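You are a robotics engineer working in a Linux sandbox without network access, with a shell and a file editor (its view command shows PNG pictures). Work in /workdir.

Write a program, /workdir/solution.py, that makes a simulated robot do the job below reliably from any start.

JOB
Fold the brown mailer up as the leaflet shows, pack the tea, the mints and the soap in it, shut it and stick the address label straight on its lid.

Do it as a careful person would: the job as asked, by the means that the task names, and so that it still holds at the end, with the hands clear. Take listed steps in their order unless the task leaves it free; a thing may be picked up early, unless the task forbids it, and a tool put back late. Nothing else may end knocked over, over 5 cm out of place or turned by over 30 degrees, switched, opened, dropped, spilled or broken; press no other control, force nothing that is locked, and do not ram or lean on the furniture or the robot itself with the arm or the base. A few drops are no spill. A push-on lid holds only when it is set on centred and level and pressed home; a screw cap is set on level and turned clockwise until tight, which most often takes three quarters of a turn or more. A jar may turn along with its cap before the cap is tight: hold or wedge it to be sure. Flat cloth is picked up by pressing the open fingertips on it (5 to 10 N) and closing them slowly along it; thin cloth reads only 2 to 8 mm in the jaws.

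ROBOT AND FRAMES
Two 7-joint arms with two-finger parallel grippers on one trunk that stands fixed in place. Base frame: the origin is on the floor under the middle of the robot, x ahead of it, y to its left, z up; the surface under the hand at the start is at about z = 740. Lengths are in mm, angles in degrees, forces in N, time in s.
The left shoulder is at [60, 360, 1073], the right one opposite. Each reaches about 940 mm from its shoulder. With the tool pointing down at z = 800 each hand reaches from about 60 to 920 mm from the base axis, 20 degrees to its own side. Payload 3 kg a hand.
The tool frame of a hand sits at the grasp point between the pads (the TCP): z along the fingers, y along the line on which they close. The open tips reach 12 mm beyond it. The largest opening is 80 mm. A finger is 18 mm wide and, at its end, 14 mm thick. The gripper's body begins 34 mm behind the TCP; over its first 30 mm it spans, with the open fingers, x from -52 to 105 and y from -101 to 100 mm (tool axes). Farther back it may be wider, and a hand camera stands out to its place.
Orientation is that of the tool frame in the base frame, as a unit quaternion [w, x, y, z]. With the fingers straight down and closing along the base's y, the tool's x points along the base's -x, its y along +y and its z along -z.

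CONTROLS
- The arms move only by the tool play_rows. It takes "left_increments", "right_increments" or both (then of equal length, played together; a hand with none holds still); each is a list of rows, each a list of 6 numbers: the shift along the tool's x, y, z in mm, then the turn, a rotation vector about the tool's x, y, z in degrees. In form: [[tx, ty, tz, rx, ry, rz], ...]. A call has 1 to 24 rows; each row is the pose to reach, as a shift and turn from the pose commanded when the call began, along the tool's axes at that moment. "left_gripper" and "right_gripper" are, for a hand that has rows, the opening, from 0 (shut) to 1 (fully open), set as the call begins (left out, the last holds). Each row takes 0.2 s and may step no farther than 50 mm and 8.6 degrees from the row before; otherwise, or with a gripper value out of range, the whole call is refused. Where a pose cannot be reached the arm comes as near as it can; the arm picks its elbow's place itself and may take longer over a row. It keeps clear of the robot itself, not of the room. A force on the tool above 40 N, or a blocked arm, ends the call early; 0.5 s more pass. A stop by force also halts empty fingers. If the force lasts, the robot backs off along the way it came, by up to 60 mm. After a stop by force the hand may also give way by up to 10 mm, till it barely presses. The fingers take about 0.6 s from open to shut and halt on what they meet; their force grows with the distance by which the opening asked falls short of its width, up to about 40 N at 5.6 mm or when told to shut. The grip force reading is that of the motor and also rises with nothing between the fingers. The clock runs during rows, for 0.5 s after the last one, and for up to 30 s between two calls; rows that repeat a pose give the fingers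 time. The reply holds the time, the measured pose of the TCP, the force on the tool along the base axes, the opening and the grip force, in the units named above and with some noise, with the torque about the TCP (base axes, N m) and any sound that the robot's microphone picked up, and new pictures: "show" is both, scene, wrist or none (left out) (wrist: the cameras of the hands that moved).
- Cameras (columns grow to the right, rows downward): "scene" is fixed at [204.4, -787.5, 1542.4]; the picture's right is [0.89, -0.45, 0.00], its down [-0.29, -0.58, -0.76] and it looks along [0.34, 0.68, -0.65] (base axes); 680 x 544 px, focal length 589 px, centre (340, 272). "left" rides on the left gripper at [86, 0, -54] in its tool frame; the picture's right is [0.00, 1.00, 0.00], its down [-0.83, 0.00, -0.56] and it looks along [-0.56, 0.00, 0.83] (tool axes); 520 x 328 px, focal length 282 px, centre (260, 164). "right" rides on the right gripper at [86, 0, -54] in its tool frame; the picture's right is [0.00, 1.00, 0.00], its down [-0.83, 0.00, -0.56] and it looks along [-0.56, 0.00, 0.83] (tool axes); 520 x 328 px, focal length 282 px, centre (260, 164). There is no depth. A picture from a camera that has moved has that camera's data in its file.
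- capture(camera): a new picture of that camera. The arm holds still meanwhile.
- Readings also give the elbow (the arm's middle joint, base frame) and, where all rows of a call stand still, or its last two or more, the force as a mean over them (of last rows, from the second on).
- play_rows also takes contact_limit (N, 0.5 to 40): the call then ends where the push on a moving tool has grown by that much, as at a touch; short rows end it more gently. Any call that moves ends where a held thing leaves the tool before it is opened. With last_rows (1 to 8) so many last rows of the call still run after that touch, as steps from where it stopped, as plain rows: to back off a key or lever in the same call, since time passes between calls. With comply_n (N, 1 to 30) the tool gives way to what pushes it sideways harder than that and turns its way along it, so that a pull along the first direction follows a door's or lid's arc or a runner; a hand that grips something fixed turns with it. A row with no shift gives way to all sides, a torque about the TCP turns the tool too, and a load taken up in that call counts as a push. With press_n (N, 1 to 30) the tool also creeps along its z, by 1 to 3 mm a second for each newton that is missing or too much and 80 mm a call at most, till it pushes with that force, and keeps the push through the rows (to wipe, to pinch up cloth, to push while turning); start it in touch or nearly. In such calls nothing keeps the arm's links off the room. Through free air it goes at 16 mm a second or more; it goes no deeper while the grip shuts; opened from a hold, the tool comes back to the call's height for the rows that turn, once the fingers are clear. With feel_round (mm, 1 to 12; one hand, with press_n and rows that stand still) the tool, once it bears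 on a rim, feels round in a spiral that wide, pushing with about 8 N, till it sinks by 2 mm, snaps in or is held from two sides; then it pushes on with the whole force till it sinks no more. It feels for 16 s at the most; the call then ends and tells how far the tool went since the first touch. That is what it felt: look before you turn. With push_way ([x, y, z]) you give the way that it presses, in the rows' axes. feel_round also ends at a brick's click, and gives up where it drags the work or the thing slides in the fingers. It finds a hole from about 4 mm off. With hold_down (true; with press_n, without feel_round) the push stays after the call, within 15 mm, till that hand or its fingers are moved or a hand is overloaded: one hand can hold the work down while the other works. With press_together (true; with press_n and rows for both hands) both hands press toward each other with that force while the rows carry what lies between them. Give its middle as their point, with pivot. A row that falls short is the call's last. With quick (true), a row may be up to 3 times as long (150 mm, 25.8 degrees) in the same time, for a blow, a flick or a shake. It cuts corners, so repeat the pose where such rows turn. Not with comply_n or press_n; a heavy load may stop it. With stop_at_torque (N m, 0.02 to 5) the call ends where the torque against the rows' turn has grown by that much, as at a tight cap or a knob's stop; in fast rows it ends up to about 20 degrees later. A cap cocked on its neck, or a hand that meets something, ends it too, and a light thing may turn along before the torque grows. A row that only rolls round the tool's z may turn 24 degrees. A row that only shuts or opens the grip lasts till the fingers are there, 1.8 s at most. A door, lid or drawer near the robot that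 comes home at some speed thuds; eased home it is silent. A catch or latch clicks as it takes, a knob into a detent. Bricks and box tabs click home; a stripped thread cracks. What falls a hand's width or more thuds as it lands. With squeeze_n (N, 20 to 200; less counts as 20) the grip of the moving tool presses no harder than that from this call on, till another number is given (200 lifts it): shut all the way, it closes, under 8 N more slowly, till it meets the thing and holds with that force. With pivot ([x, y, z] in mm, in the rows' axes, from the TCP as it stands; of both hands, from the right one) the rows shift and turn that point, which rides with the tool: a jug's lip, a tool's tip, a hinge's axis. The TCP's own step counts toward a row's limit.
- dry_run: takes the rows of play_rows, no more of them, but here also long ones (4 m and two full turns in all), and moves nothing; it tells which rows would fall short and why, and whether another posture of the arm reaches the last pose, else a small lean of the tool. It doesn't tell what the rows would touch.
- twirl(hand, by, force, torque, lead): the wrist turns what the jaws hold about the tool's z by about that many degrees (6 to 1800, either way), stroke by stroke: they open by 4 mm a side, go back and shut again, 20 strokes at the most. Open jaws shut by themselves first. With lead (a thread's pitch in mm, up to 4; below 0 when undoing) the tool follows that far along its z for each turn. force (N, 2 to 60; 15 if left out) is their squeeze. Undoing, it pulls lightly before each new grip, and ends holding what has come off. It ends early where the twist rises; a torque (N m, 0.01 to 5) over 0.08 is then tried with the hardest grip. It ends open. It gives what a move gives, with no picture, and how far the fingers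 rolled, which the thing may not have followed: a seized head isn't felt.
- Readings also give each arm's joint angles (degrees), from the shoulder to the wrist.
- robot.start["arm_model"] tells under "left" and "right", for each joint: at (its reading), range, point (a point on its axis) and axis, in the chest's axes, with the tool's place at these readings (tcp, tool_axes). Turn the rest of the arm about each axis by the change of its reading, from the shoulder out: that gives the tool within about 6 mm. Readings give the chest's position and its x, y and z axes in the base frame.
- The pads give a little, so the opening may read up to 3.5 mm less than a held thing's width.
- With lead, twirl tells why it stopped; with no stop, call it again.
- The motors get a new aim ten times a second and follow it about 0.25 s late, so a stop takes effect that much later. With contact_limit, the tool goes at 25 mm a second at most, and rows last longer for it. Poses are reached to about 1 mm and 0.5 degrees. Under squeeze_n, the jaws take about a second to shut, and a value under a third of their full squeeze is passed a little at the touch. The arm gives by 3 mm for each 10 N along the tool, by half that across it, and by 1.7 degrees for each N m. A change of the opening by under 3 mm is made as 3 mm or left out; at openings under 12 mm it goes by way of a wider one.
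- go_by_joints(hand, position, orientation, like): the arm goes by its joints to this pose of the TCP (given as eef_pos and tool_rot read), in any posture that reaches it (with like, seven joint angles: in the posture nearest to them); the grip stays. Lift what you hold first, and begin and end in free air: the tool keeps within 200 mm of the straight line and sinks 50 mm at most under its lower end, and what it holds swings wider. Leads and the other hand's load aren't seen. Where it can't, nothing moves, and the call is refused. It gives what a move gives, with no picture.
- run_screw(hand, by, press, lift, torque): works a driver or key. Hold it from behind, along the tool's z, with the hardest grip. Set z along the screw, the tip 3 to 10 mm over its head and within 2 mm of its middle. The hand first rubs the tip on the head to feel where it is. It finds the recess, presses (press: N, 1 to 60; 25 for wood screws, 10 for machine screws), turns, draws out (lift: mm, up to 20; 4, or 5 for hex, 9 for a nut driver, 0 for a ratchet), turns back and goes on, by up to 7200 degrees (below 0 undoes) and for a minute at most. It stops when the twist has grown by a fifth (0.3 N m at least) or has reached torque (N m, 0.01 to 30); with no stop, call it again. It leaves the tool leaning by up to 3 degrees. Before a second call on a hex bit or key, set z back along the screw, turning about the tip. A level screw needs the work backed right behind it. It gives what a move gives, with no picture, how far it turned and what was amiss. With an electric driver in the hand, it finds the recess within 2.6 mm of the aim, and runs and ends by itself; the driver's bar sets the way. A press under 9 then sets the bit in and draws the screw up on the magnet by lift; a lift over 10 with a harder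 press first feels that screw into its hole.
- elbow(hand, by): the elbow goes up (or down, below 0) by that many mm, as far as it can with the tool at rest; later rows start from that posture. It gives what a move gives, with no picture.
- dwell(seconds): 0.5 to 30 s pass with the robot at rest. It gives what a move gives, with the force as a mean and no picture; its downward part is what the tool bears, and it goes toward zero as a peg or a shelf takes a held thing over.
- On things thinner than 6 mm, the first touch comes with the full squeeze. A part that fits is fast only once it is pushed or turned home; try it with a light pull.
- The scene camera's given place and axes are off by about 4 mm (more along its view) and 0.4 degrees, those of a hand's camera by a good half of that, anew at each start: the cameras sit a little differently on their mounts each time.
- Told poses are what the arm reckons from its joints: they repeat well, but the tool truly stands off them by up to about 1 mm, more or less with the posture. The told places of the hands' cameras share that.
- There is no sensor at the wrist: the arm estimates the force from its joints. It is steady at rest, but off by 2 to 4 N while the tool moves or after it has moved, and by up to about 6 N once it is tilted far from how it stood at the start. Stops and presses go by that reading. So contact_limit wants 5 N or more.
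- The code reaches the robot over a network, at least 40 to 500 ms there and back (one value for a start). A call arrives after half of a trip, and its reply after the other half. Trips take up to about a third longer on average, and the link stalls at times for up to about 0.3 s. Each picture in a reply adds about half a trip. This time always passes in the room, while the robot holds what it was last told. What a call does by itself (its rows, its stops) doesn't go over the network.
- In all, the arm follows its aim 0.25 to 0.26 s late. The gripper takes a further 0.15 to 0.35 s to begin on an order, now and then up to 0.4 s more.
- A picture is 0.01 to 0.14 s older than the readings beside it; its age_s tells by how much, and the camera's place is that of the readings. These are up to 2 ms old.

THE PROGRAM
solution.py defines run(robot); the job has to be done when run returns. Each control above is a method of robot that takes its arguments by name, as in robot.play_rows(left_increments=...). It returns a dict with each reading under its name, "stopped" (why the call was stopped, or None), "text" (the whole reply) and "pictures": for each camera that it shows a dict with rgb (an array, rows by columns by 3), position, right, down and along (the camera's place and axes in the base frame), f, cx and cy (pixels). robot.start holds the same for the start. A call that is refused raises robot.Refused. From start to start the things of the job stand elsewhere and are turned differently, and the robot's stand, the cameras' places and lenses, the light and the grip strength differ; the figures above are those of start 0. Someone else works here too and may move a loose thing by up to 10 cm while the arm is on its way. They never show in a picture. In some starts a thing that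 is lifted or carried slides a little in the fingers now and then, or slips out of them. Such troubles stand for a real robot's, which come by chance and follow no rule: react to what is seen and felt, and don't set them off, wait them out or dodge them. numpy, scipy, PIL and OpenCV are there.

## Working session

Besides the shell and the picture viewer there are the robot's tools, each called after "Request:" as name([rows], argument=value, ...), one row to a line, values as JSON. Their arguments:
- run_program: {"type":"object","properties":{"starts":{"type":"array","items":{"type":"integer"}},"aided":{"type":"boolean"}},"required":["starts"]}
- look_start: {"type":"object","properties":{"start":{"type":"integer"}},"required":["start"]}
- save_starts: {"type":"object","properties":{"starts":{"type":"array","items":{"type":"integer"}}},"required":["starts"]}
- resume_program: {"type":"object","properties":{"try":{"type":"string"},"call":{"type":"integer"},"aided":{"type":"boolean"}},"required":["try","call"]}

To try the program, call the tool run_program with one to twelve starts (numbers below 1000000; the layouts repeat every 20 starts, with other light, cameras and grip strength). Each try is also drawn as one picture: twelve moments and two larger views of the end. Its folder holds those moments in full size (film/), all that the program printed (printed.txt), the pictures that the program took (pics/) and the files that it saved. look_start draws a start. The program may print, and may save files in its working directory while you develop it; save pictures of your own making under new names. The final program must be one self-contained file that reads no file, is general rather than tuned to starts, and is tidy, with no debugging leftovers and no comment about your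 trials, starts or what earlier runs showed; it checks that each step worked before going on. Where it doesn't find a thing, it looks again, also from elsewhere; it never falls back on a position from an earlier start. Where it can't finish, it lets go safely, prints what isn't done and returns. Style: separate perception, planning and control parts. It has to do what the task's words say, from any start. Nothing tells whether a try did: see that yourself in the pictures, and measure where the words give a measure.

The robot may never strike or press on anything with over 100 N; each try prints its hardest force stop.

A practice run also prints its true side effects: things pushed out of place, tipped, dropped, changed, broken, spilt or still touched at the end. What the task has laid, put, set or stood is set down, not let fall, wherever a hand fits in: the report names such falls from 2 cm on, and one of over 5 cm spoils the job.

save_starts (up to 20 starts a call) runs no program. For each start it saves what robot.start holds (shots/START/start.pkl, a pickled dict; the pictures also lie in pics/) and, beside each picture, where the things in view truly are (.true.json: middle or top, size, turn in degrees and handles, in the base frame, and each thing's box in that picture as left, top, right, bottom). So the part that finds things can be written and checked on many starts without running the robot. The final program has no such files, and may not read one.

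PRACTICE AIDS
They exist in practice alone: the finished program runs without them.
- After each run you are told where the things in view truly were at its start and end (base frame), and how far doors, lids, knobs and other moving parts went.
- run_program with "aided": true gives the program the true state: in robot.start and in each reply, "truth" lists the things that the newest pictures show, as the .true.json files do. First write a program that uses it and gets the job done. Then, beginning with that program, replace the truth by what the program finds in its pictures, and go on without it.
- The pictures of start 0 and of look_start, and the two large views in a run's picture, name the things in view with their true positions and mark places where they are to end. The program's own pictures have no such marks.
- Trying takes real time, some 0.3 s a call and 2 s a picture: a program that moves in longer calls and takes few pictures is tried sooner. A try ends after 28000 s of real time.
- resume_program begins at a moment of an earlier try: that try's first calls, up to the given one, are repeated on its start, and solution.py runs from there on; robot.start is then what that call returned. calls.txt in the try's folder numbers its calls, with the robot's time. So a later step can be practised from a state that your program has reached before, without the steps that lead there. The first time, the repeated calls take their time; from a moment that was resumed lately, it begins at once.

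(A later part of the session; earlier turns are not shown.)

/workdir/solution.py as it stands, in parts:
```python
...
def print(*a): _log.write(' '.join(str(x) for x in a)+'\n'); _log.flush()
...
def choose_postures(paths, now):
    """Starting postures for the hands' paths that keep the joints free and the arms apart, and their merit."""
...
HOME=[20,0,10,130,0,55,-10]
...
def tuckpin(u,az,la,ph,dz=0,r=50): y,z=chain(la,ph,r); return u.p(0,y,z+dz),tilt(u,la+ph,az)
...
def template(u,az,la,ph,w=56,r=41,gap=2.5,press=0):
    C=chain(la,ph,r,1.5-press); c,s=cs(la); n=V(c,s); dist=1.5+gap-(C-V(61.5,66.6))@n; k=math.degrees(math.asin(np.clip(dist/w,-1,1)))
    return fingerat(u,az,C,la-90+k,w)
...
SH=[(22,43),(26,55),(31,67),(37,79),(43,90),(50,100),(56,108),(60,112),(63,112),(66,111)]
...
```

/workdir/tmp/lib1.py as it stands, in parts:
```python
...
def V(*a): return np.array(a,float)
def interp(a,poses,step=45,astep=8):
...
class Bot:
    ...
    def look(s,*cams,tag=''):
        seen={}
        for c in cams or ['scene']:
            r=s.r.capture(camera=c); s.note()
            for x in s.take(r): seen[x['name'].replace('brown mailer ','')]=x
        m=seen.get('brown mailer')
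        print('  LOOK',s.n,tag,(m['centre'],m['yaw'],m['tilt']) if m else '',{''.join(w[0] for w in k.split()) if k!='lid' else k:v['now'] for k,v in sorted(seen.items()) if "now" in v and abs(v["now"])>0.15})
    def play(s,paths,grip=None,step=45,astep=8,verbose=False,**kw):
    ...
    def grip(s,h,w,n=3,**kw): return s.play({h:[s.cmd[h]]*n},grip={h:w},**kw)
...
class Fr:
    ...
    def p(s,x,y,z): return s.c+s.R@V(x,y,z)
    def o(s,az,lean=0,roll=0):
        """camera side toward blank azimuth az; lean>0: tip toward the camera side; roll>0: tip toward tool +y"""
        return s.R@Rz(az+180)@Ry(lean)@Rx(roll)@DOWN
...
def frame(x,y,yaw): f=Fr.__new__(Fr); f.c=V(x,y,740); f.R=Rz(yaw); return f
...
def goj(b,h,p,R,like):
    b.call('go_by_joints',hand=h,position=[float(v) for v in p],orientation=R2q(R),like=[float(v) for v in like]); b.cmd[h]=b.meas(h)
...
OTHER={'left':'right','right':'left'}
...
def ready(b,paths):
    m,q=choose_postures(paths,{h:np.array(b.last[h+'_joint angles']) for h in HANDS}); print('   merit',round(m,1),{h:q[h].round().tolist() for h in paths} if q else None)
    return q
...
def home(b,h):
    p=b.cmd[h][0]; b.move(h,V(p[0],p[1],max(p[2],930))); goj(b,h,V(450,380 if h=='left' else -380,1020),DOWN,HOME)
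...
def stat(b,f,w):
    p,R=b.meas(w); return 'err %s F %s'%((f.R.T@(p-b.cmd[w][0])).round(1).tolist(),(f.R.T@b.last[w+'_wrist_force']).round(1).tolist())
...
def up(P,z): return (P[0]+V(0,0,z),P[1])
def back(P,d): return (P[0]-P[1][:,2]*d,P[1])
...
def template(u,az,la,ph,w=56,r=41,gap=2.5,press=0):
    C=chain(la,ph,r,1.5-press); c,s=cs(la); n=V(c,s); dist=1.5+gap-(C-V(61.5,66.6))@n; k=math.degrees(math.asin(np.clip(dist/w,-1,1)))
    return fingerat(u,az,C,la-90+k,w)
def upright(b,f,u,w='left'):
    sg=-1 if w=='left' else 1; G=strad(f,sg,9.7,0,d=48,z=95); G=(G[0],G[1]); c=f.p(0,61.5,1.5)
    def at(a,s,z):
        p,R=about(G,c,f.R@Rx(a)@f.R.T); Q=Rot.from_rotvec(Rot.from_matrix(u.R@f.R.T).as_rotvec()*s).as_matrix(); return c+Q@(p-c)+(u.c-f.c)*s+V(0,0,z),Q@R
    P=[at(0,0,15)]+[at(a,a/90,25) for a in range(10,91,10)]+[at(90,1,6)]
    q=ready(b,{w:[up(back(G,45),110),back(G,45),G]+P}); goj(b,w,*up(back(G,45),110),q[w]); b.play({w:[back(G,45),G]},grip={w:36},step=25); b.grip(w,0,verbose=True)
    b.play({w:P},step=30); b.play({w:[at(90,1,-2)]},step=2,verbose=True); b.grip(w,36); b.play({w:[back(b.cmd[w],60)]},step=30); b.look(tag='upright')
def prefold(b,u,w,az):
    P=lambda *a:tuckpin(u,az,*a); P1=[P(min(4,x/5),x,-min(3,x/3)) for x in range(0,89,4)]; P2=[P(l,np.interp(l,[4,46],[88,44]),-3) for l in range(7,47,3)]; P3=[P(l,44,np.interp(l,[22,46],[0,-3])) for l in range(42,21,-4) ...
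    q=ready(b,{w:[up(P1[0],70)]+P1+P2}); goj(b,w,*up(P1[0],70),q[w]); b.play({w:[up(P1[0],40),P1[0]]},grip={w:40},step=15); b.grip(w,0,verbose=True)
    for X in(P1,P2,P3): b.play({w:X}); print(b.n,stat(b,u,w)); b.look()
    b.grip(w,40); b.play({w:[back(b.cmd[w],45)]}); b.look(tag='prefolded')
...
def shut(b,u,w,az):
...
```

Request:
resume_program(try="055_start9", call=262, aided=true)

```text
start 9: the program ran to its end; ended at 499 s after 34 calls; force stops 0; side effects: none; picture: runs/056_start9/film.png
truly, at the start (base frame, mm): brown mailer middle [424.0, -83.0, 741.0], turned -100.0 degrees; tea middle [649.0, 225.0, 750.0], turned 138.0 degrees; brown mailer inside top [428.0, -83.0, 743.0], turned -100.0 degrees; mints middle [349.0, 289.0, 749.0], turned -126.0 degrees; soap middle [568.0, 356.0, 750.0], turned -34.0 degrees; address label middle [539.0, -387.0, 815.0], turned -125.0 degrees; brown mailer left inner wall middle [460.0, 121.0, 741.0], turned to 0.0 degrees (shut 90.0, open 0.0); brown mailer left wall top middle [453.0, 87.0, 741.0], turned to 0.0 degrees (shut 90.0, open 0.0); brown mailer left outer wall middle [447.0, 51.0, 741.0], turned to 0.0 degrees (shut 90.0, open 0.0); brown mailer left back ear middle [537.0, 27.0, 741.0], turned to 0.0 degrees (shut 90.0, open 0.0); brown mailer right lid wing middle [588.0, -229.0, 741.0], turned to 0.0 degrees (shut 90.0, open 0.0); brown mailer left front ear middle [354.0, 59.0, 741.0], turned to -0.0 degrees (shut 90.0, open 0.0); brown mailer lid middle [607.0, -115.0, 741.0], turned to -0.0 degrees (shut 90.0, open 0.0); brown mailer tuck flap middle [695.0, -130.0, 741.0], turned to -0.0 degrees (shut 90.0, open 0.0); label feeder middle [573.0, -411.0, 777.0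], turned -125.0 degrees; brown mailer right back ear middle [493.0, -224.0, 741.0], turned to 0.0 degrees (shut 90.0, open 0.0)
truly, at the end (base frame, mm): brown mailer middle [575.0, 15.0, 741.0], turned -98.0 degrees; tea middle [649.0, 225.0, 750.0], turned 138.0 degrees; brown mailer inside top [579.0, 14.0, 743.0], turned -98.0 degrees; soap middle [568.0, 356.0, 750.0], turned -34.0 degrees; address label middle [539.0, -387.0, 815.0], turned -125.0 degrees; brown mailer tuck flap middle [516.0, 23.0, 888.0], turned to 34.8 degrees (shut 90.0, open 0.0); brown mailer front wall middle [514.0, 23.0, 774.0], turned to 90.6 degrees (shut 90.0, open 0.0); brown mailer right lid wing middle [561.0, -77.0, 828.0], turned to 89.2 degrees (shut 90.0, open 0.0); brown mailer lid middle [589.0, 13.0, 846.0], turned to 48.1 degrees (shut 90.0, open 0.0); brown mailer right wall top middle [561.0, -85.0, 807.0], turned to 80.2 degrees (shut 90.0, open 0.0); brown mailer right outer wall middle [561.0, -88.0, 774.0], turned to 89.7 degrees (shut 90.0, open 0.0); brown mailer left lid wing middle [585.0, 106.0, 828.0], turned to 89.0 degrees (shut 90.0, open 0.0); brown mailer left wall top middle [588.0, 114.0, 807.0], turned to 80.3 degrees (shut 90.0, open 0.0); brown mailer left inner wall middle [588.0, 110.0, 776.0], turned to 99.0 degrees (shut 90.0, open 0.0); brown mailer left outer wall middle [589.0, 117.0, 774.0], turned to 89.7 degrees (shut 90.0, open 0.0); brown mailer back wall middle [635.0, 6.0, 774.0], turned to 91.1 degrees (shut 90.0, open 0.0)
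truly, parts that move: brown mailer left inner wall turns from 90 (shut) to 0 (open) degrees: 0 at the start, 0 to 120.5 on the way, 99 at the end; brown mailer left wall top turns from 90 (shut) to 0 (open) degrees: 0 at the start, 0 to 98.8 on the way, 80.3 at the end; brown mailer left outer wall turns from 90 (shut) to 0 (open) degrees: 0 at the start, 0 to 90.4 on the way, 89.7 at the end; brown mailer left back ear turns from 90 (shut) to 0 (open) degrees: 0 at the start, 0 to 172 on the way, 89.6 at the end; brown mailer right lid wing turns from 90 (shut) to 0 (open) degrees: 0 at the start, 0 to 172 on the way, 89.2 at the end; brown mailer left front ear turns from 90 (shut) to 0 (open) degrees: -0 at the start, -0 to 172 on the way, 89.6 at the end; brown mailer lid turns from 90 (shut) to 0 (open) degrees: -0 at the start, -0.7 to 82.6 on the way, 48.1 at the end; brown mailer tuck flap turns from 90 (shut) to 0 (open) degrees: -0 at the start, -0.7 to 71.1 on the way, 34.8 at the end
```

```bash
cd /workdir && cat runs/056*/log.txt
```

```text
   merit 19.2 {'left': [35.0, 50.0, -24.0, 68.0, 33.0, 131.0, 13.0]}
   #265 left p=[493.1 103.9 840.4] err=[-0.3  1.2  0.4] rerr=[-0.2  0.2 -0. ] F=[-0.8, -0.5, 4.0] w=9.5 g=30.4
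   #267 left p=[462.9 100.7 799.4] err=[-0.1  0.4  0.8] rerr=[-0.2 -0.1 -0. ] F=[0.8, -1.5, -0.8] w=9.5 g=31.2
  LOOK 270 upright ([502.0, 0.0, 741.0], -90.0, 0) {'bw': 90.1, 'lbe': 89.6, 'liw': 99.0, 'llw': 89.1, 'low': 89.7, 'lwt': 80.3, 'rlw': 89.4, 'row': 89.7, 'rwt': 80.2, 'tf': 0.3}
   merit 23.4 {'left': [28.0, 13.0, 8.0, 105.0, -2.0, 62.0, -53.0]}
   #273 left p=[ 5.615e+02 -2.000e-01  9.756e+02] err=[ 0.  -0.2 -0.5] rerr=[ 0.2 -0.1 -0.2] F=[0.3, -0.8, 1.4] w=2.9 g=31.1
274 err [0.2, 0.1, 0.2] F [1.9, 2.2, 2.2]
  LOOK 275  ([536.0, 0.0, 743.0], -90.0, 2) {'bw': 91.2, 'lbe': 89.6, 'liw': 99.0, 'llw': 89.1, 'low': 89.7, 'lwt': 80.3, 'lid': 17.3, 'rlw': 89.3, 'row': 89.7, 'rwt': 80.2, 'tf': 71.1}
276 err [-0.1, -0.5, -0.3] F [2.1, 3.4, 1.9]
  LOOK 277  ([533.0, 0.0, 754.0], -90.0, 11) {'bw': 91.2, 'lbe': 89.6, 'liw': 99.0, 'llw': 89.1, 'low': 89.7, 'lwt': 80.3, 'lid': 48.4, 'rlw': 89.3, 'row': 89.7, 'rwt': 80.2, 'tf': 29.8}
278 err [-0.0, 0.0, -0.5] F [2.1, 3.1, 0.2]
  LOOK 279  ([531.0, 0.0, 747.0], -90.0, 6) {'bw': 91.2, 'lbe': 89.6, 'liw': 99.0, 'llw': 89.1, 'low': 89.7, 'lwt': 80.3, 'lid': 27.4, 'rlw': 89.3, 'row': 89.7, 'rwt': 80.2, 'tf': 31.9}
  LOOK 282 prefolded ([531.0, 0.0, 741.0], -90.0, 0) {'bw': 91.1, 'lbe': 89.6, 'liw': 99.0, 'llw': 89.1, 'low': 89.7, 'lwt': 80.3, 'lid': 22.6, 'rlw': 89.3, 'row': 89.7, 'rwt': 80.2, 'tf': 32.0}
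r2 70.22515431355559 25.86625939245954
   merit 20.8 {'left': [32.0, 34.0, -2.0, 80.0, 18.0, 96.0, -63.0]}
285 err [-0.4, -0.5, 0.4] F [2.5, 0.2, 2.3]
  LOOK 286  ([563.0, 15.0, 741.0], -100.0, 0) {'bw': 91.2, 'fw': 90.6, 'liw': 99.0, 'llw': 89.0, 'low': 89.7, 'lwt': 80.3, 'lid': 55.0, 'rlw': 89.2, 'row': 89.7, 'rwt': 80.2, 'tf': 36.1}
287 err [-0.3, -0.5, 0.3] F [1.7, 1.1, 0.8]
  LOOK 288  ([573.0, 14.0, 742.0], -98.0, 0) {'bw': 91.2, 'fw': 90.6, 'liw': 99.0, 'llw': 89.0, 'low': 89.7, 'lwt': 80.3, 'lid': 68.8, 'rlw': 89.2, 'row': 89.7, 'rwt': 80.2, 'tf': 36.1}
289 err [-0.4, -0.4, -0.4] F [0.8, 1.2, -0.8]
  LOOK 290  ([574.0, 14.0, 741.0], -98.0, 0) {'bw': 91.2, 'fw': 90.6, 'liw': 99.0, 'llw': 89.0, 'low': 89.7, 'lwt': 80.3, 'lid': 71.2, 'rlw': 89.2, 'row': 89.7, 'rwt': 80.2, 'tf': 36.1}
291 err [-0.5, -0.6, -0.5] F [0.8, 1.5, 0.3]
  LOOK 292  ([574.0, 15.0, 742.0], -98.0, 0) {'bw': 91.2, 'fw': 90.6, 'liw': 99.0, 'llw': 89.0, 'low': 89.7, 'lwt': 80.3, 'lid': 76.3, 'rlw': 89.2, 'row': 89.7, 'rwt': 80.2, 'tf': 36.1}
293 err [-1.0, -0.8, -0.1] F [0.0, 0.0, 0.4]
  LOOK 294  ([571.0, 15.0, 758.0], -98.0, 15) {'bw': 91.2, 'fw': 90.6, 'liw': 99.0, 'llw': 89.0, 'low': 89.7, 'lwt': 80.3, 'lid': 82.6, 'rlw': 89.2, 'row': 89.7, 'rwt': 80.2, 'tf': 36.1}
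  LOOK 296 shut ([575.0, 15.0, 741.0], -98.0, 0) {'bw': 91.1, 'fw': 90.6, 'liw': 99.0, 'llw': 89.0, 'low': 89.7, 'lwt': 80.3, 'lid': 48.1, 'rlw': 89.2, 'row': 89.7, 'rwt': 80.2, 'tf': 34.8}
```

View /workdir/runs/056_start9/film.png

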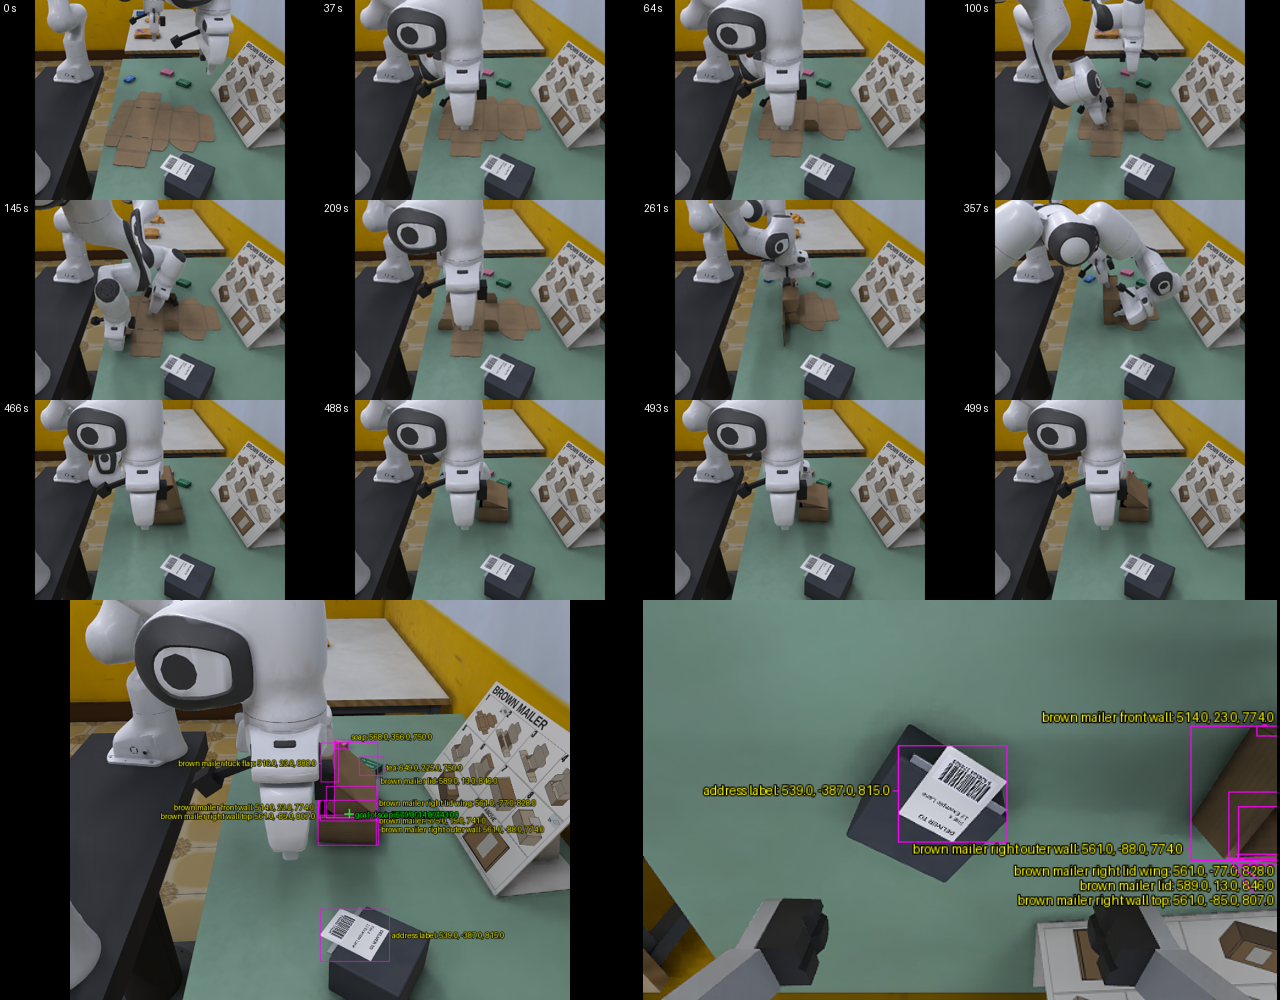

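```bash
cd /workdir
cat >> tmp/lib1.py <<'E'
def backstop(u,gap=0):
    R=u.o(90,-45); return u.p(0,63+gap,52)-R@V(-8.8,0,12.2),R
def backstop_on(b,u,q=None):
    B=backstop(u,15); q=q or ready(b,{'right':[up(backstop(u,40),120),B]})
    goj(b,'right',*up(backstop(u,40),120),q['right']); b.play({'right':[B]},grip={'right':80},step=30); b.play({'right':[backstop(u,0)]},step=4)
E
./mk 055 262 <<'E'
def run(robot):
    b=Bot(robot); g=frame(373.5,2,-89.6); u=frame(450,40,180)
    upright(b,g,u); home(b,'left'); b.look()
    backstop_on(b,u); prefold(b,u,'left',0); shut(b,u,'left',0)
E
python dev/fake.py 9; cat log.txt | grep merit
```

```text
calls 302 flagged 7
[call 290] gap (-62.1, 'l7', 'l5b') low (186.7, 'body', 'left') short 0.0 {'l': [111, 46, -72, 111, 16, 77, 30]}
[call 291] gap (-57.8, 'l7', 'l5b') low (142.6, 'shank', 'left') short 0.0 {'l': [105, 21, -66, 139, 45, 36, 4]}
[call 278] gap (-50.9, 'body', 'l6') low (241.1, 'shank', 'left') short 0.0 {'l': [102, 12, -59, 125, 14, 49, 35]}
[call 279] gap (-50.9, 'body', 'l6') low (241.1, 'shank', 'left') short 0.0 {'l': [102, 12, -59, 125, 14, 49, 35]}
   merit 22.9 {'left': [28.0, 48.0, -13.0, 69.0, 28.0, 128.0, 17.0]}
   merit 22.4 {'right': [17.0, 3.0, 12.0, 145.0, 82.0, 38.0, -132.0]}
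   merit -26.4 {'left': [106.0, 2.0, -62.0, 121.0, 2.0, 58.0, 43.0]}
   merit -32.7 {'left': [111.0, 45.0, -73.0, 105.0, 15.0, 83.0, 30.0]}
```

```bash
cd /workdir && cat > tmp/s1.py <<'E'
import sys; sys.path+=['/workdir','/workdir/dev']
from solution import *
now={'left':np.array(HOME,float),'right':np.array(HOME,float)}
for X,Y in((450,40),(520,40),(450,130),(520,130)):
  u=frame(X,Y,180)
  P=lambda *a:tuckpin(u,0,*a); P1=[P(min(4,x/5),x,-min(3,x/3)) for x in range(0,101,10)]
  S=[template(u,0,*x) for x in SH]
  for az,lean in((90,-45),(90,-55),(90,-65),(-90,62),(-90,70),(-90,78)):
    R=u.o(az,lean); B=(u.p(0,63,55)-R@V(-8.8*np.sign(az),0,12.2),R)
    m,q=choose_postures({'left':[up(P1[0],50)]+P1+P1[::-1]+S,'right':[B]},now)
    print(X,Y,az,lean,round(m,1),q and {h:q[h].round().tolist() for h in q})
E
python tmp/s1.py
```

```text
(no output)
```

```bash
cd /workdir && sed -i 's/^from solution import \*/from solution import *\nfrom builtins import print/' tmp/s1.py && python tmp/s1.py
```

```text
450 40 90 -45 2.6 {'left': [73.0, 3.0, -29.0, 123.0, 2.0, 55.0, 43.0], 'right': [-37.0, 61.0, 50.0, 137.0, -69.0, -3.0, -26.0]}
450 40 90 -55 15.1 {'left': [50.0, 2.0, -6.0, 123.0, 0.0, 55.0, 44.0], 'right': [-43.0, 69.0, 56.0, 144.0, -22.0, -8.0, -78.0]}
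450 40 90 -65 9.5 {'left': [73.0, 3.0, -29.0, 123.0, 2.0, 55.0, 43.0], 'right': [-32.0, 52.0, 56.0, 134.0, 90.0, 24.0, -171.0]}
450 40 -90 62 5.0 {'left': [73.0, 3.0, -29.0, 123.0, 2.0, 55.0, 43.0], 'right': [-30.0, 49.0, 55.0, 134.0, 91.0, 23.0, 10.0]}
450 40 -90 70 17.3 {'left': [50.0, 2.0, -6.0, 123.0, 0.0, 55.0, 44.0], 'right': [-32.0, 52.0, 53.0, 134.0, 90.0, 31.0, 7.0]}
450 40 -90 78 21.2 {'left': [27.0, 2.0, 17.0, 123.0, -1.0, 55.0, 45.0], 'right': [4.0, 37.0, 15.0, 134.0, 103.0, 67.0, 8.0]}
520 40 90 -45 2.6 {'left': [56.0, 11.0, -18.0, 111.0, 4.0, 58.0, 37.0], 'right': [-32.0, 56.0, 58.0, 134.0, 12.0, 2.0, -95.0]}
520 40 90 -55 15.1 {'left': [41.0, 11.0, -2.0, 111.0, 0.0, 58.0, 39.0], 'right': [-44.0, 74.0, 58.0, 132.0, -28.0, 3.0, -73.0]}
520 40 90 -65 8.6 {'left': [11.0, 13.0, 31.0, 111.0, -8.0, 58.0, 45.0], 'right': [-13.0, 42.0, 36.0, 124.0, 88.0, 39.0, -160.0]}
520 40 -90 62 2.6 {'left': [89.0, 17.0, -53.0, 111.0, 16.0, 59.0, 29.0], 'right': [-11.0, 41.0, 35.0, 125.0, 88.0, 37.0, 22.0]}
520 40 -90 70 16.1 {'left': [67.0, 12.0, -29.0, 111.0, 7.0, 58.0, 35.0], 'right': [-13.0, 43.0, 33.0, 124.0, 90.0, 46.0, 18.0]}
520 40 -90 78 23.3 {'left': [56.0, 11.0, -18.0, 111.0, 4.0, 58.0, 37.0], 'right': [13.0, 41.0, 5.0, 123.0, 102.0, 71.0, 16.0]}
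450 130 90 -45 -27.4 {'left': [-14.0, -11.0, 49.0, 134.0, 11.0, 54.0, 29.0], 'right': [-4.0, 44.0, 50.0, 123.0, 93.0, 6.0, -153.0]}
450 130 90 -55 -6.5 {'left': [-14.0, -11.0, 49.0, 134.0, 11.0, 54.0, 29.0], 'right': [-22.0, 67.0, 67.0, 120.0, 101.0, -5.0, -180.0]}
450 130 90 -65 10.0 {'left': [124.0, 67.0, -105.0, 128.0, 63.0, 87.0, -7.0], 'right': [-25.0, 66.0, 63.0, 123.0, 98.0, 10.0, -179.0]}
450 130 -90 62 13.7 {'left': [-4.0, -9.0, 40.0, 134.0, 8.0, 54.0, 31.0], 'right': [-32.0, 80.0, 58.0, 135.0, -18.0, -13.0, 99.0]}
450 130 -90 70 17.6 {'left': [22.0, -7.0, 14.0, 134.0, 2.0, 53.0, 35.0], 'right': [-24.0, 63.0, 59.0, 124.0, 97.0, 19.0, 1.0]}
450 130 -90 78 18.8 {'left': [-4.0, -9.0, 40.0, 134.0, 8.0, 54.0, 31.0], 'right': [30.0, 39.0, 2.0, 127.0, 118.0, 70.0, 12.0]}
520 130 90 -45 2.6 {'left': [70.0, 3.0, -38.0, 123.0, 2.0, 55.0, 31.0], 'right': [-21.0, 63.0, 52.0, 123.0, -32.0, 0.0, -52.0]}
520 130 90 -55 15.1 {'left': [58.0, 2.0, -26.0, 123.0, 1.0, 55.0, 31.0], 'right': [-28.0, 75.0, 57.0, 124.0, -29.0, -2.0, -65.0]}
520 130 90 -65 8.6 {'left': [-26.0, 4.0, 59.0, 123.0, -4.0, 55.0, 36.0], 'right': [-10.0, 52.0, 45.0, 116.0, 90.0, 28.0, -160.0]}
520 130 -90 62 2.3 {'left': [86.0, 4.0, -54.0, 123.0, 4.0, 55.0, 30.0], 'right': [-7.0, 49.0, 43.0, 116.0, 90.0, 26.0, 23.0]}
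520 130 -90 70 16.1 {'left': [70.0, 3.0, -38.0, 123.0, 2.0, 55.0, 31.0], 'right': [-8.0, 51.0, 41.0, 115.0, 93.0, 35.0, 17.0]}
520 130 -90 78 23.3 {'left': [32.0, 2.0, 0.0, 123.0, -0.0, 55.0, 32.0], 'right': [28.0, 44.0, -0.0, 116.0, 113.0, 70.0, 19.0]}
```

```bash
cd /workdir && cat >> tmp/lib1.py <<'E'
def backstop(u,gap=0):
    R=u.o(-90,72); return u.p(0,63+gap,60)-R@V(8.8,0,12.2),R
E
./mk 055 262 <<'E'
def run(robot):
    b=Bot(robot); g=frame(373.5,2,-89.6); u=frame(480,100,180)
    upright(b,g,u); home(b,'left'); b.look()
    P=lambda *a:tuckpin(u,0,*a); P1=[P(min(4,x/5),x,-min(3,x/3)) for x in range(0,101,10)]; S=[template(u,0,*x) for x in SH]
    q=ready(b,{'left':[up(P1[0],50)]+P1+P1[::-1]+S,'right':[backstop(u)]})
    backstop_on(b,u,q); prefold(b,u,'left',0); shut(b,u,'left',0)
E
python dev/fake.py 9; cat log.txt | grep merit
```

```text
calls 302 flagged 3
[call 291] gap (-7.3, 'body', 'cam') low (142.6, 'shank', 'left') short 0.0 {'l': [-81, -20, 113, 140, 44, 36, -4]}
[call 290] gap (13.9, 'body', 'cam') low (186.7, 'body', 'left') short 0.0 {'l': [-69, -46, 104, 117, 16, 72, 23]}
[call 297] gap (21.7, 'body', 'cam') low (78.3, 'shank', 'left') short 0.0 {'l': [-86, -30, 119, 139, 48, 36, -6]}
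   merit 23.0 {'left': [28.0, 48.0, -13.0, 69.0, 28.0, 128.0, 17.0]}
   merit 19.5 {'left': [31.0, -0.0, 6.0, 126.0, 0.0, 54.0, 37.0], 'right': [-27.0, 60.0, 57.0, 124.0, 88.0, 25.0, 10.0]}
   merit 24.3 {'left': [29.0, -2.0, 8.0, 124.0, 0.0, 57.0, 37.0]}
   merit 14.3 {'left': [-69.0, -45.0, 102.0, 111.0, 15.0, 78.0, 24.0]}
```

```bash
cd /workdir && sed -i 's/return fingerat(u,az,C,la-90+k,w)/return fingerat(u,az,C,max(la-90+k,0),w)/' tmp/lib1.py && python - <<'E'
import re
s=open('/workdir/tmp/lib1.py').read()
s+='''
def prefold(b,u,w,az):
    P=lambda *a:tuckpin(u,az,*a); P1=[P(min(6,x/5),x,-min(3,x/3)) for x in range(0,93,4)]; P2=[P(l,np.interp(l,[6,46],[92,50]),-3) for l in range(10,47,3)]; P3=[P(l,46,np.interp(l,[22,46],[0,-3])) for l in range(42,21,-4)]
    q=ready(b,{w:[up(P1[0],70)]+P1+P2}); goj(b,w,*up(P1[0],70),q[w]); b.play({w:[up(P1[0],40),P1[0]]},grip={w:40},step=15); b.grip(w,0,verbose=True)
    for X in(P1,P2,P3): b.play({w:X}); print(b.n,stat(b,u,w),'|',stat(b,u,OTHER[w])); b.look()
    b.grip(w,40); b.play({w:[back(b.cmd[w],45)]}); b.look(tag='prefolded')
'''
open('/workdir/tmp/lib1.py','w').write(s)
E
./mk 055 262 <<'E'
def run(robot):
    b=Bot(robot); g=frame(373.5,2,-89.6); u=frame(480,100,180)
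    upright(b,g,u); home(b,'left'); b.look()
    P=lambda *a:tuckpin(u,0,*a); P1=[P(min(4,x/5),x,-min(3,x/3)) for x in range(0,101,10)]; S=[template(u,0,*x) for x in SH]
    q=ready(b,{'left':[up(P1[0],50)]+P1+P1[::-1]+S,'right':[backstop(u)]})
    backstop_on(b,u,q); prefold(b,u,'left',0); shut(b,u,'left',0)
E
python dev/fake.py 9; cat log.txt | grep merit
```

```text
calls 302 flagged 1
[call 297] gap (21.7, 'body', 'cam') low (78.3, 'shank', 'left') short 0.0 {'l': [1, 14, 25, 142, -14, 25, 38]}
   merit 23.0 {'left': [28.0, 48.0, -13.0, 69.0, 28.0, 128.0, 17.0]}
   merit 21.5 {'left': [17.0, -0.0, 20.0, 126.0, 0.0, 54.0, 37.0], 'right': [20.0, 36.0, 8.0, 126.0, 109.0, 60.0, 16.0]}
   merit 24.3 {'left': [29.0, -2.0, 8.0, 124.0, 0.0, 57.0, 37.0]}
   merit 20.2 {'left': [-11.0, -7.0, 43.0, 132.0, 6.0, 53.0, 28.0]}
```

Request:
resume_program(try="055_start9", call=262, aided=true)

```text
start 9: the program crashed; ended at 452 s after 5 calls; force stops 1, the hardest at 40 N; side effects: wo box left side is still touched; wo box left inner is still touched; picture: runs/057_start9/film.png
truly, at the start (base frame, mm): brown mailer middle [424.0, -83.0, 741.0], turned -100.0 degrees; tea middle [649.0, 225.0, 750.0], turned 138.0 degrees; brown mailer inside top [428.0, -83.0, 743.0], turned -100.0 degrees; mints middle [349.0, 289.0, 749.0], turned -126.0 degrees; soap middle [568.0, 356.0, 750.0], turned -34.0 degrees; address label middle [539.0, -387.0, 815.0], turned -125.0 degrees; brown mailer left inner wall middle [460.0, 121.0, 741.0], turned to 0.0 degrees (shut 90.0, open 0.0); brown mailer left wall top middle [453.0, 87.0, 741.0], turned to 0.0 degrees (shut 90.0, open 0.0); brown mailer left outer wall middle [447.0, 51.0, 741.0], turned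 to 0.0 degrees (shut 90.0, open 0.0); brown mailer left back ear middle [537.0, 27.0, 741.0], turned to 0.0 degrees (shut 90.0, open 0.0); brown mailer right lid wing middle [588.0, -229.0, 741.0], turned to 0.0 degrees (shut 90.0, open 0.0); brown mailer left front ear middle [354.0, 59.0, 741.0], turned to -0.0 degrees (shut 90.0, open 0.0); brown mailer lid middle [607.0, -115.0, 741.0], turned to -0.0 degrees (shut 90.0, open 0.0); brown mailer tuck flap middle [695.0, -130.0, 741.0], turned to -0.0 degrees (shut 90.0, open 0.0); label feeder middle [573.0, -411.0, 777.0], turned -125.0 degrees; brown mailer right back ear middle [493.0, -224.0, 741.0], turned to 0.0 degrees (shut 90.0, open 0.0)
truly, at the end (base frame, mm): tea middle [650.0, 225.0, 751.0], turned 139.0 degrees; brown mailer inside top [547.0, 160.0, 763.0], turned -180.0 degrees; soap middle [568.0, 356.0, 750.0], turned -34.0 degrees; address label middle [539.0, -387.0, 815.0], turned -125.0 degrees; brown mailer left wall top middle [647.0, 163.0, 827.0], turned to 94.4 degrees (shut 90.0, open 0.0); brown mailer left outer wall middle [650.0, 163.0, 795.0], turned to 89.7 degrees (shut 90.0, open 0.0); brown mailer left lid wing middle [639.0, 126.0, 888.0], turned to 89.0 degrees (shut 90.0, open 0.0); brown mailer back wall middle [547.0, 102.0, 794.0], turned to 90.1 degrees (shut 90.0, open 0.0); brown mailer lid middle [546.0, 102.0, 886.0], turned to 0.0 degrees (shut 90.0, open 0.0); brown mailer tuck flap middle [546.0, 101.0, 975.0], turned to 0.3 degrees (shut 90.0, open 0.0); label feeder middle [573.0, -411.0, 777.0], turned -125.0 degrees; leaflet middle [897.0, -42.0, 873.0], turned -85.0 degrees
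truly, parts that move: brown mailer left inner wall turns from 90 (shut) to 0 (open) degrees: 0 at the start, 0 to 0 on the way, 0 at the end; brown mailer left wall top turns from 90 (shut) to 0 (open) degrees: 0 at the start, 0 to 94.4 on the way, 94.4 at the end; brown mailer left outer wall turns from 90 (shut) to 0 (open) degrees: 0 at the start, 0 to 89.7 on the way, 89.7 at the end; brown mailer left back ear turns from 90 (shut) to 0 (open) degrees: 0 at the start, 0 to 0 on the way, 0 at the end; brown mailer right lid wing turns from 90 (shut) to 0 (open) degrees: 0 at the start, 0 to 89.5 on the way, 89.3 at the end; brown mailer left front ear turns from 90 (shut) to 0 (open) degrees: -0 at the start, -0 to -0 on the way, -0 at the end; brown mailer lid turns from 90 (shut) to 0 (open) degrees: -0 at the start, -0 to 0.1 on the way, 0 at the end; brown mailer tuck flap turns from 90 (shut) to 0 (open) degrees: -0 at the start, -0 to 0.3 on the way, 0.3 at the end
Traceback (most recent call last):
  File "solution.py", line 464, in run
    upright(b,g,u); home(b,'left'); b.look()
    ~~~~~~~^^^^^^^
  File "solution.py", line 433, in upright
    b.play({w:P},step=30); b.play({w:[at(90,1,-2)]},step=2,verbose=True); b.grip(w,36); b.play({w:[back(b.cmd[w],60)]},step=30); b.look(tag='upright')
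                           ~~~~~~^^^^^^^^^^^^^^^^^^^^^^^^^^^^^^^^^^^^^^^
  File "solution.py", line 68, in play
    raise RuntimeError('short')
RuntimeError: short
```

```bash
cd /workdir && cat runs/057*/log.txt | sed -e "s/'lbe': [0-9.]*, //; s/'liw': [0-9.]*, //; s/'low': [0-9.]*, //; s/'lwt': [0-9.]*, //; s/'row': [0-9.]*, //; s/'rwt': [0-9.]*, //; s/'riw': [0-9.]*, //"
```

```text
   merit 23.0 {'left': [28.0, 48.0, -13.0, 69.0, 28.0, 128.0, 17.0]}
   #265 left p=[493.7 103.1 840. ] err=[0.3 0.4 0. ] rerr=[-0.1 -0.1  0.2] F=[-0.8, -0.4, 4.0] w=9.5 g=31.0
   TXT ['stopped in row 4 (left hand): the force on the tool passed its limit at 40 N (the readings are from after the stop); the commanded pose is now the measured one']
   #267 left p=[646.7 200.5 817.6] err=[ 5.4  1.6 19. ] rerr=[-0.3 -0.6  0.1] F=[0.8, -1.4, 5.3] w=9.6 g=31.2
```

```bash
cd /workdir && sed -i 's/+(u.c-f.c)\*s+V(0,0,z)/+(u.p(0,61.5,1.5)-c)*s+V(0,0,z)/' tmp/lib1.py && cat > lg <<'E'
#!/bin/bash
cat /workdir/runs/$1*/log.txt | sed -E "s/'(lbe|rbe|lfe|rfe|liw|low|lwt|row|rwt|riw)': [0-9.]*,? ?//g"
E
chmod +x lg; ./mk 055 262 <<'E'
def run(robot):
    b=Bot(robot); g=frame(373.5,2,-89.6); u=frame(470,70,180)
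    upright(b,g,u); home(b,'left'); b.look()
    P=lambda *a:tuckpin(u,0,*a); P1=[P(min(4,x/5),x,-min(3,x/3)) for x in range(0,101,10)]; S=[template(u,0,*x) for x in SH]
    q=ready(b,{'left':[up(P1[0],50)]+P1+P1[::-1]+S,'right':[backstop(u)]})
    backstop_on(b,u,q); prefold(b,u,'left',0); shut(b,u,'left',0)
E
python dev/fake.py 9; cat log.txt | grep merit
```

```text
calls 302 flagged 1
[call 297] gap (21.7, 'body', 'cam') low (78.3, 'shank', 'left') short 0.0 {'l': [3, 15, 26, 141, -15, 26, 42]}
   merit 22.1 {'left': [19.0, 47.0, 0.0, 69.0, 22.0, 126.0, 22.0]}
   merit 22.1 {'left': [18.0, 2.0, 23.0, 124.0, -1.0, 55.0, 41.0], 'right': [19.0, 34.0, 6.0, 130.0, 108.0, 63.0, 14.0]}
   merit 24.2 {'left': [32.0, 0.0, 9.0, 122.0, -0.0, 58.0, 41.0]}
   merit 20.1 {'left': [-9.0, -5.0, 45.0, 131.0, 4.0, 53.0, 33.0]}
```

Request:
resume_program(try="055_start9", call=262, aided=true)

```text
start 9: the program crashed; ended at 478 s after 20 calls; force stops 1, the hardest at 48 N; side effects: wo box flap is still touched; picture: runs/058_start9/film.png
truly, at the start (base frame, mm): brown mailer middle [424.0, -83.0, 741.0], turned -100.0 degrees; tea middle [649.0, 225.0, 750.0], turned 138.0 degrees; brown mailer inside top [428.0, -83.0, 743.0], turned -100.0 degrees; mints middle [349.0, 289.0, 749.0], turned -126.0 degrees; soap middle [568.0, 356.0, 750.0], turned -34.0 degrees; address label middle [539.0, -387.0, 815.0], turned -125.0 degrees; brown mailer left inner wall middle [460.0, 121.0, 741.0], turned to 0.0 degrees (shut 90.0, open 0.0); brown mailer left wall top middle [453.0, 87.0, 741.0], turned to 0.0 degrees (shut 90.0, open 0.0); brown mailer left outer wall middle [447.0, 51.0, 741.0], turned to 0.0 degrees (shut 90.0, open 0.0);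 brown mailer left back ear middle [537.0, 27.0, 741.0], turned to 0.0 degrees (shut 90.0, open 0.0); brown mailer right lid wing middle [588.0, -229.0, 741.0], turned to 0.0 degrees (shut 90.0, open 0.0); brown mailer left front ear middle [354.0, 59.0, 741.0], turned to -0.0 degrees (shut 90.0, open 0.0); brown mailer lid middle [607.0, -115.0, 741.0], turned to -0.0 degrees (shut 90.0, open 0.0); brown mailer tuck flap middle [695.0, -130.0, 741.0], turned to -0.0 degrees (shut 90.0, open 0.0); label feeder middle [573.0, -411.0, 777.0], turned -125.0 degrees; brown mailer right back ear middle [493.0, -224.0, 741.0], turned to 0.0 degrees (shut 90.0, open 0.0)
truly, at the end (base frame, mm): brown mailer middle [471.0, 70.0, 744.0], turned 180.0 degrees; tea middle [649.0, 225.0, 750.0], turned 138.0 degrees; mints middle [349.0, 289.0, 749.0], turned -126.0 degrees; soap middle [568.0, 356.0, 750.0], turned -34.0 degrees; address label middle [539.0, -387.0, 815.0], turned -125.0 degrees; brown mailer tuck flap middle [471.0, 95.0, 913.0], turned to 72.1 degrees (shut 90.0, open 0.0); brown mailer back wall middle [471.0, 10.0, 779.0], turned to 91.2 degrees (shut 90.0, open 0.0); brown mailer lid middle [471.0, 40.0, 865.0], turned to 23.7 degrees (shut 90.0, open 0.0); brown mailer left lid wing middle [563.0, 61.0, 854.0], turned to 89.0 degrees (shut 90.0, open 0.0); brown mailer right wall top middle [370.0, 72.0, 809.0], turned to 80.2 degrees (shut 90.0, open 0.0); brown mailer right outer wall middle [367.0, 71.0, 777.0], turned to 89.7 degrees (shut 90.0, open 0.0); brown mailer left outer wall middle [574.0, 71.0, 777.0], turned to 89.7 degrees (shut 90.0, open 0.0); label feeder middle [573.0, -411.0, 777.0], turned -125.0 degrees; leaflet middle [897.0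, -42.0, 873.0], turned -85.0 degrees
truly, parts that move: brown mailer left inner wall turns from 90 (shut) to 0 (open) degrees: 0 at the start, 0 to 0 on the way, 0 at the end; brown mailer left wall top turns from 90 (shut) to 0 (open) degrees: 0 at the start, 0 to 79.9 on the way, 79.9 at the end; brown mailer left outer wall turns from 90 (shut) to 0 (open) degrees: 0 at the start, 0 to 90 on the way, 89.7 at the end; brown mailer left back ear turns from 90 (shut) to 0 (open) degrees: 0 at the start, 0 to 0 on the way, 0 at the end; brown mailer right lid wing turns from 90 (shut) to 0 (open) degrees: 0 at the start, 0 to 89.5 on the way, 89.3 at the end; brown mailer left front ear turns from 90 (shut) to 0 (open) degrees: -0 at the start, -0 to -0 on the way, -0 at the end; brown mailer lid turns from 90 (shut) to 0 (open) degrees: -0 at the start, -0.2 to 23.7 on the way, 23.7 at the end; brown mailer tuck flap turns from 90 (shut) to 0 (open) degrees: -0 at the start, -0 to 93.3 on the way, 72.1 at the end
Traceback (most recent call last):
  File "solution.py", line 467, in run
    backstop_on(b,u,q); prefold(b,u,'left',0); shut(b,u,'left',0)
                        ~~~~~~~^^^^^^^^^^^^^^
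  File "solution.py", line 459, in prefold
    for X in(P1,P2,P3): b.play({w:X}); print(b.n,stat(b,u,w),'|',stat(b,u,OTHER[w])); b.look()
                        ~~~~~~^^^^^^^
  File "solution.py", line 68, in play
    raise RuntimeError('short')
RuntimeError: short
```

```bash
cd /workdir && ./lg 058
```

```text
   merit 22.1 {'left': [19.0, 47.0, 0.0, 69.0, 22.0, 126.0, 22.0]}
   #265 left p=[493.8 103.4 839.9] err=[ 0.4  0.7 -0.1] rerr=[ 0.1  0.2 -0.2] F=[-0.8, -1.0, 4.1] w=9.4 g=31.0
   #267 left p=[570.  107.7 799.9] err=[0.2 0.7 1.3] rerr=[ 0.  -0.2  0. ] F=[0.8, -1.1, 4.8] w=9.4 g=31.2
  LOOK 270 upright ([470.0, 71.0, 741.0], -180.0, 0) {'bw': 90.1, 'llw': 89.0, 'rlw': 89.4, 'tf': 0.3}
  LOOK 273  ([470.0, 71.0, 741.0], -180.0, 0) {'bw': 90.1, 'llw': 89.0, 'rlw': 89.4, 'tf': 0.3}
   merit 21.4 {'left': [11.0, 2.0, 30.0, 124.0, -1.0, 55.0, 41.0], 'right': [19.0, 34.0, 6.0, 130.0, 108.0, 63.0, 14.0]}
   merit 23.8 {'left': [27.0, 0.0, 14.0, 122.0, -0.0, 58.0, 41.0]}
   #279 left p=[469.3   8.5 977. ] err=[-0.7  0.   0.9] rerr=[-0.3  0.3 -0.2] F=[0.7, 0.0, -0.7] w=2.9 g=31.3
280 err [0.2, 0.1, 2.1] F [-0.0, 0.3, 9.4] | err [-0.1, 0.6, 0.3] F [0.9, 4.3, -0.9]
  LOOK 281  ([470.0, 69.0, 741.0], 180.0, 0) {'llw': 89.0, 'lid': 4.7, 'rlw': 89.3, 'tf': 93.3}
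   TXT ['stopped in row 10 (left hand): the force on the tool passed its limit at 48 N (the readings are from after the stop); the commanded pose is now the measured one']
   #282 left p=[470.6 117.3 909.5] err=[  0.6 -26.9  28.1] rerr=[-3.1  0.   0. ] F=[2.0, -2.1, 4.2] w=2.9 g=31.0
```

```bash
cd /workdir && ./mk 058 281 <<'E'
def run(robot):
    b=Bot(robot); u=frame(470,70,180); w='left'
    P=lambda *a:tuckpin(u,0,*a); P2=[P(l,np.interp(l,[6,16,50],[88,72,38]),-3) for l in range(6,51,2)]; P3=[P(l,np.interp(l,[22,46],[46,42]),np.interp(l,[22,46],[0,-3])) for l in range(46,21,-4)]
    for X in(P2,P3): b.play({w:X}); print(b.n,stat(b,u,w),'|',stat(b,u,OTHER[w])); b.look()
    b.grip(w,40); b.play({w:[back(b.cmd[w],45)]}); b.look(tag='prefolded')
    shut(b,u,'left',0)
E
python dev/fake.py 9; cat log.txt | grep merit
```

```text
calls 302 flagged 1
[call 297] gap (21.7, 'body', 'cam') low (78.3, 'shank', 'left') short 0.0 {'l': [3, 15, 26, 141, -15, 26, 42]}
   merit 20.1 {'left': [-9.0, -5.0, 45.0, 131.0, 4.0, 53.0, 33.0]}
```

Request:
resume_program(try="058_start9", call=281, aided=true)

```text
start 9: the program ran to its end; ended at 508 s after 21 calls; force stops 0; side effects: none; picture: runs/059_start9/film.png
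truly, at the start (base frame, mm): brown mailer middle [424.0, -83.0, 741.0], turned -100.0 degrees; tea middle [649.0, 225.0, 750.0], turned 138.0 degrees; brown mailer inside top [428.0, -83.0, 743.0], turned -100.0 degrees; mints middle [349.0, 289.0, 749.0], turned -126.0 degrees; soap middle [568.0, 356.0, 750.0], turned -34.0 degrees; address label middle [539.0, -387.0, 815.0], turned -125.0 degrees; brown mailer left inner wall middle [460.0, 121.0, 741.0], turned to 0.0 degrees (shut 90.0, open 0.0); brown mailer left wall top middle [453.0, 87.0, 741.0], turned to 0.0 degrees (shut 90.0, open 0.0); brown mailer left outer wall middle [447.0, 51.0, 741.0], turned to 0.0 degrees (shut 90.0, open 0.0); brown mailer left back ear middle [537.0, 27.0, 741.0], turned to 0.0 degrees (shut 90.0, open 0.0); brown mailer right lid wing middle [588.0, -229.0, 741.0], turned to 0.0 degrees (shut 90.0, open 0.0); brown mailer left front ear middle [354.0, 59.0, 741.0], turned to -0.0 degrees (shut 90.0, open 0.0); brown mailer lid middle [607.0, -115.0, 741.0], turned to -0.0 degrees (shut 90.0, open 0.0); brown mailer tuck flap middle [695.0, -130.0, 741.0], turned to -0.0 degrees (shut 90.0, open 0.0); label feeder middle [573.0, -411.0, 777.0], turned -125.0 degrees; brown mailer right back ear middle [493.0, -224.0, 741.0], turned to 0.0 degrees (shut 90.0, open 0.0)
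truly, at the end (base frame, mm): brown mailer middle [470.0, 99.0, 741.0], turned 180.0 degrees; tea middle [649.0, 225.0, 750.0], turned 138.0 degrees; brown mailer inside top [470.0, 95.0, 743.0], turned 180.0 degrees; mints middle [349.0, 289.0, 749.0], turned -126.0 degrees; soap middle [568.0, 356.0, 750.0], turned -34.0 degrees; address label middle [539.0, -387.0, 815.0], turned -125.0 degrees; brown mailer back wall middle [470.0, 38.0, 774.0], turned to 91.2 degrees (shut 90.0, open 0.0); brown mailer lid middle [470.0, 98.0, 804.0], turned to 91.0 degrees (shut 90.0, open 0.0); brown mailer front wall middle [471.0, 161.0, 774.0], turned to 89.2 degrees (shut 90.0, open 0.0); brown mailer tuck flap middle [471.0, 158.0, 773.0], turned to 88.6 degrees (shut 90.0, open 0.0); brown mailer right wall top middle [370.0, 99.0, 807.0], turned to 80.2 degrees (shut 90.0, open 0.0); brown mailer left wall top middle [570.0, 98.0, 807.0], turned to 79.9 degrees (shut 90.0, open 0.0); brown mailer right lid wing middle [378.0, 99.0, 780.0], turned to 89.3 degrees (shut 90.0, open 0.0); brown mailer left lid wing middle [563.0, 98.0, 780.0], turned to 89.1 degrees (shut 90.0, open 0.0); brown mailer right inner wall middle [374.0, 99.0, 776.0], turned to 99.1 degrees (shut 90.0, open 0.0); brown mailer left inner wall middle [567.0, 98.0, 776.0], turned to 99.3 degrees (shut 90.0, open 0.0)
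truly, parts that move: brown mailer left inner wall turns from 90 (shut) to 0 (open) degrees: 0 at the start, 0 to 99.3 on the way, 99.3 at the end; brown mailer left wall top turns from 90 (shut) to 0 (open) degrees: 0 at the start, 0 to 79.9 on the way, 79.9 at the end; brown mailer left outer wall turns from 90 (shut) to 0 (open) degrees: 0 at the start, 0 to 90 on the way, 89.7 at the end; brown mailer left back ear turns from 90 (shut) to 0 (open) degrees: 0 at the start, 0 to 0 on the way, 0 at the end; brown mailer right lid wing turns from 90 (shut) to 0 (open) degrees: 0 at the start, 0 to 89.5 on the way, 89.3 at the end; brown mailer left front ear turns from 90 (shut) to 0 (open) degrees: -0 at the start, -0 to -0 on the way, -0 at the end; brown mailer lid turns from 90 (shut) to 0 (open) degrees: -0 at the start, -0.2 to 91 on the way, 91 at the end; brown mailer tuck flap turns from 90 (shut) to 0 (open) degrees: -0 at the start, -0 to 108.7 on the way, 88.6 at the end
```

```bash
cd /workdir && ./lg 059
```

```text
282 err [0.3, -1.1, 1.2] F [-1.5, -1.1, 8.1] | err [0.1, 0.6, 0.4] F [0.7, 3.8, -1.4]
  LOOK 283  ([470.0, 69.0, 741.0], 180.0, 0) {'llw': 89.0, 'lid': 48.7, 'rlw': 89.3, 'tf': 40.2}
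284 err [0.9, -0.5, 0.2] F [-0.5, -0.8, 4.0] | err [0.6, -0.1, 0.2] F [-0.3, 2.3, -1.2]
  LOOK 285  ([469.0, 70.0, 742.0], 180.0, 0) {'llw': 89.0, 'lid': 20.1, 'rlw': 89.3, 'tf': 47.7}
  LOOK 288 prefolded ([469.0, 70.0, 741.0], 180.0, 0) {'bw': 90.9, 'llw': 89.0, 'lid': 20.2, 'rlw': 89.3, 'tf': 47.1}
r2 70.22515431355562 25.86625939245954
   merit 20.1 {'left': [-9.0, -5.0, 45.0, 131.0, 4.0, 53.0, 33.0]}
291 err [-0.7, -0.4, 0.4] F [-0.2, -1.2, 1.9]
  LOOK 292  ([469.0, 68.0, 741.0], -180.0, 0) {'llw': 89.0, 'lid': 44.0, 'rlw': 89.3, 'tf': 85.8}
293 err [-1.3, -0.7, 0.6] F [-0.4, -1.7, 2.4]
  LOOK 294  ([470.0, 68.0, 741.0], -180.0, 0) {'llw': 89.0, 'lid': 60.9, 'rlw': 89.3, 'tf': 108.6}
295 err [-0.8, -1.9, 0.3] F [-0.6, -2.5, 2.6]
  LOOK 296  ([469.0, 68.0, 741.0], -180.0, 0) {'llw': 89.0, 'lid': 66.6, 'rlw': 89.3, 'tf': 107.0}
297 err [-0.9, 0.1, 0.0] F [-0.6, -0.0, 1.4]
  LOOK 298  ([470.0, 74.0, 741.0], -180.0, 0) {'llw': 89.0, 'lid': 71.3, 'rlw': 89.3, 'tf': 102.5}
299 err [-1.6, 1.2, 2.8] F [-1.7, 4.3, 7.4]
  LOOK 300  ([471.0, 98.0, 741.0], 180.0, 0) {'fw': 89.2, 'llw': 89.1, 'lid': 91.0, 'rlw': 89.3, 'tf': 88.6}
  LOOK 302 shut ([470.0, 99.0, 741.0], 180.0, 0) {'fw': 89.2, 'llw': 89.1, 'lid': 91.0, 'rlw': 89.3, 'tf': 88.6}
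```

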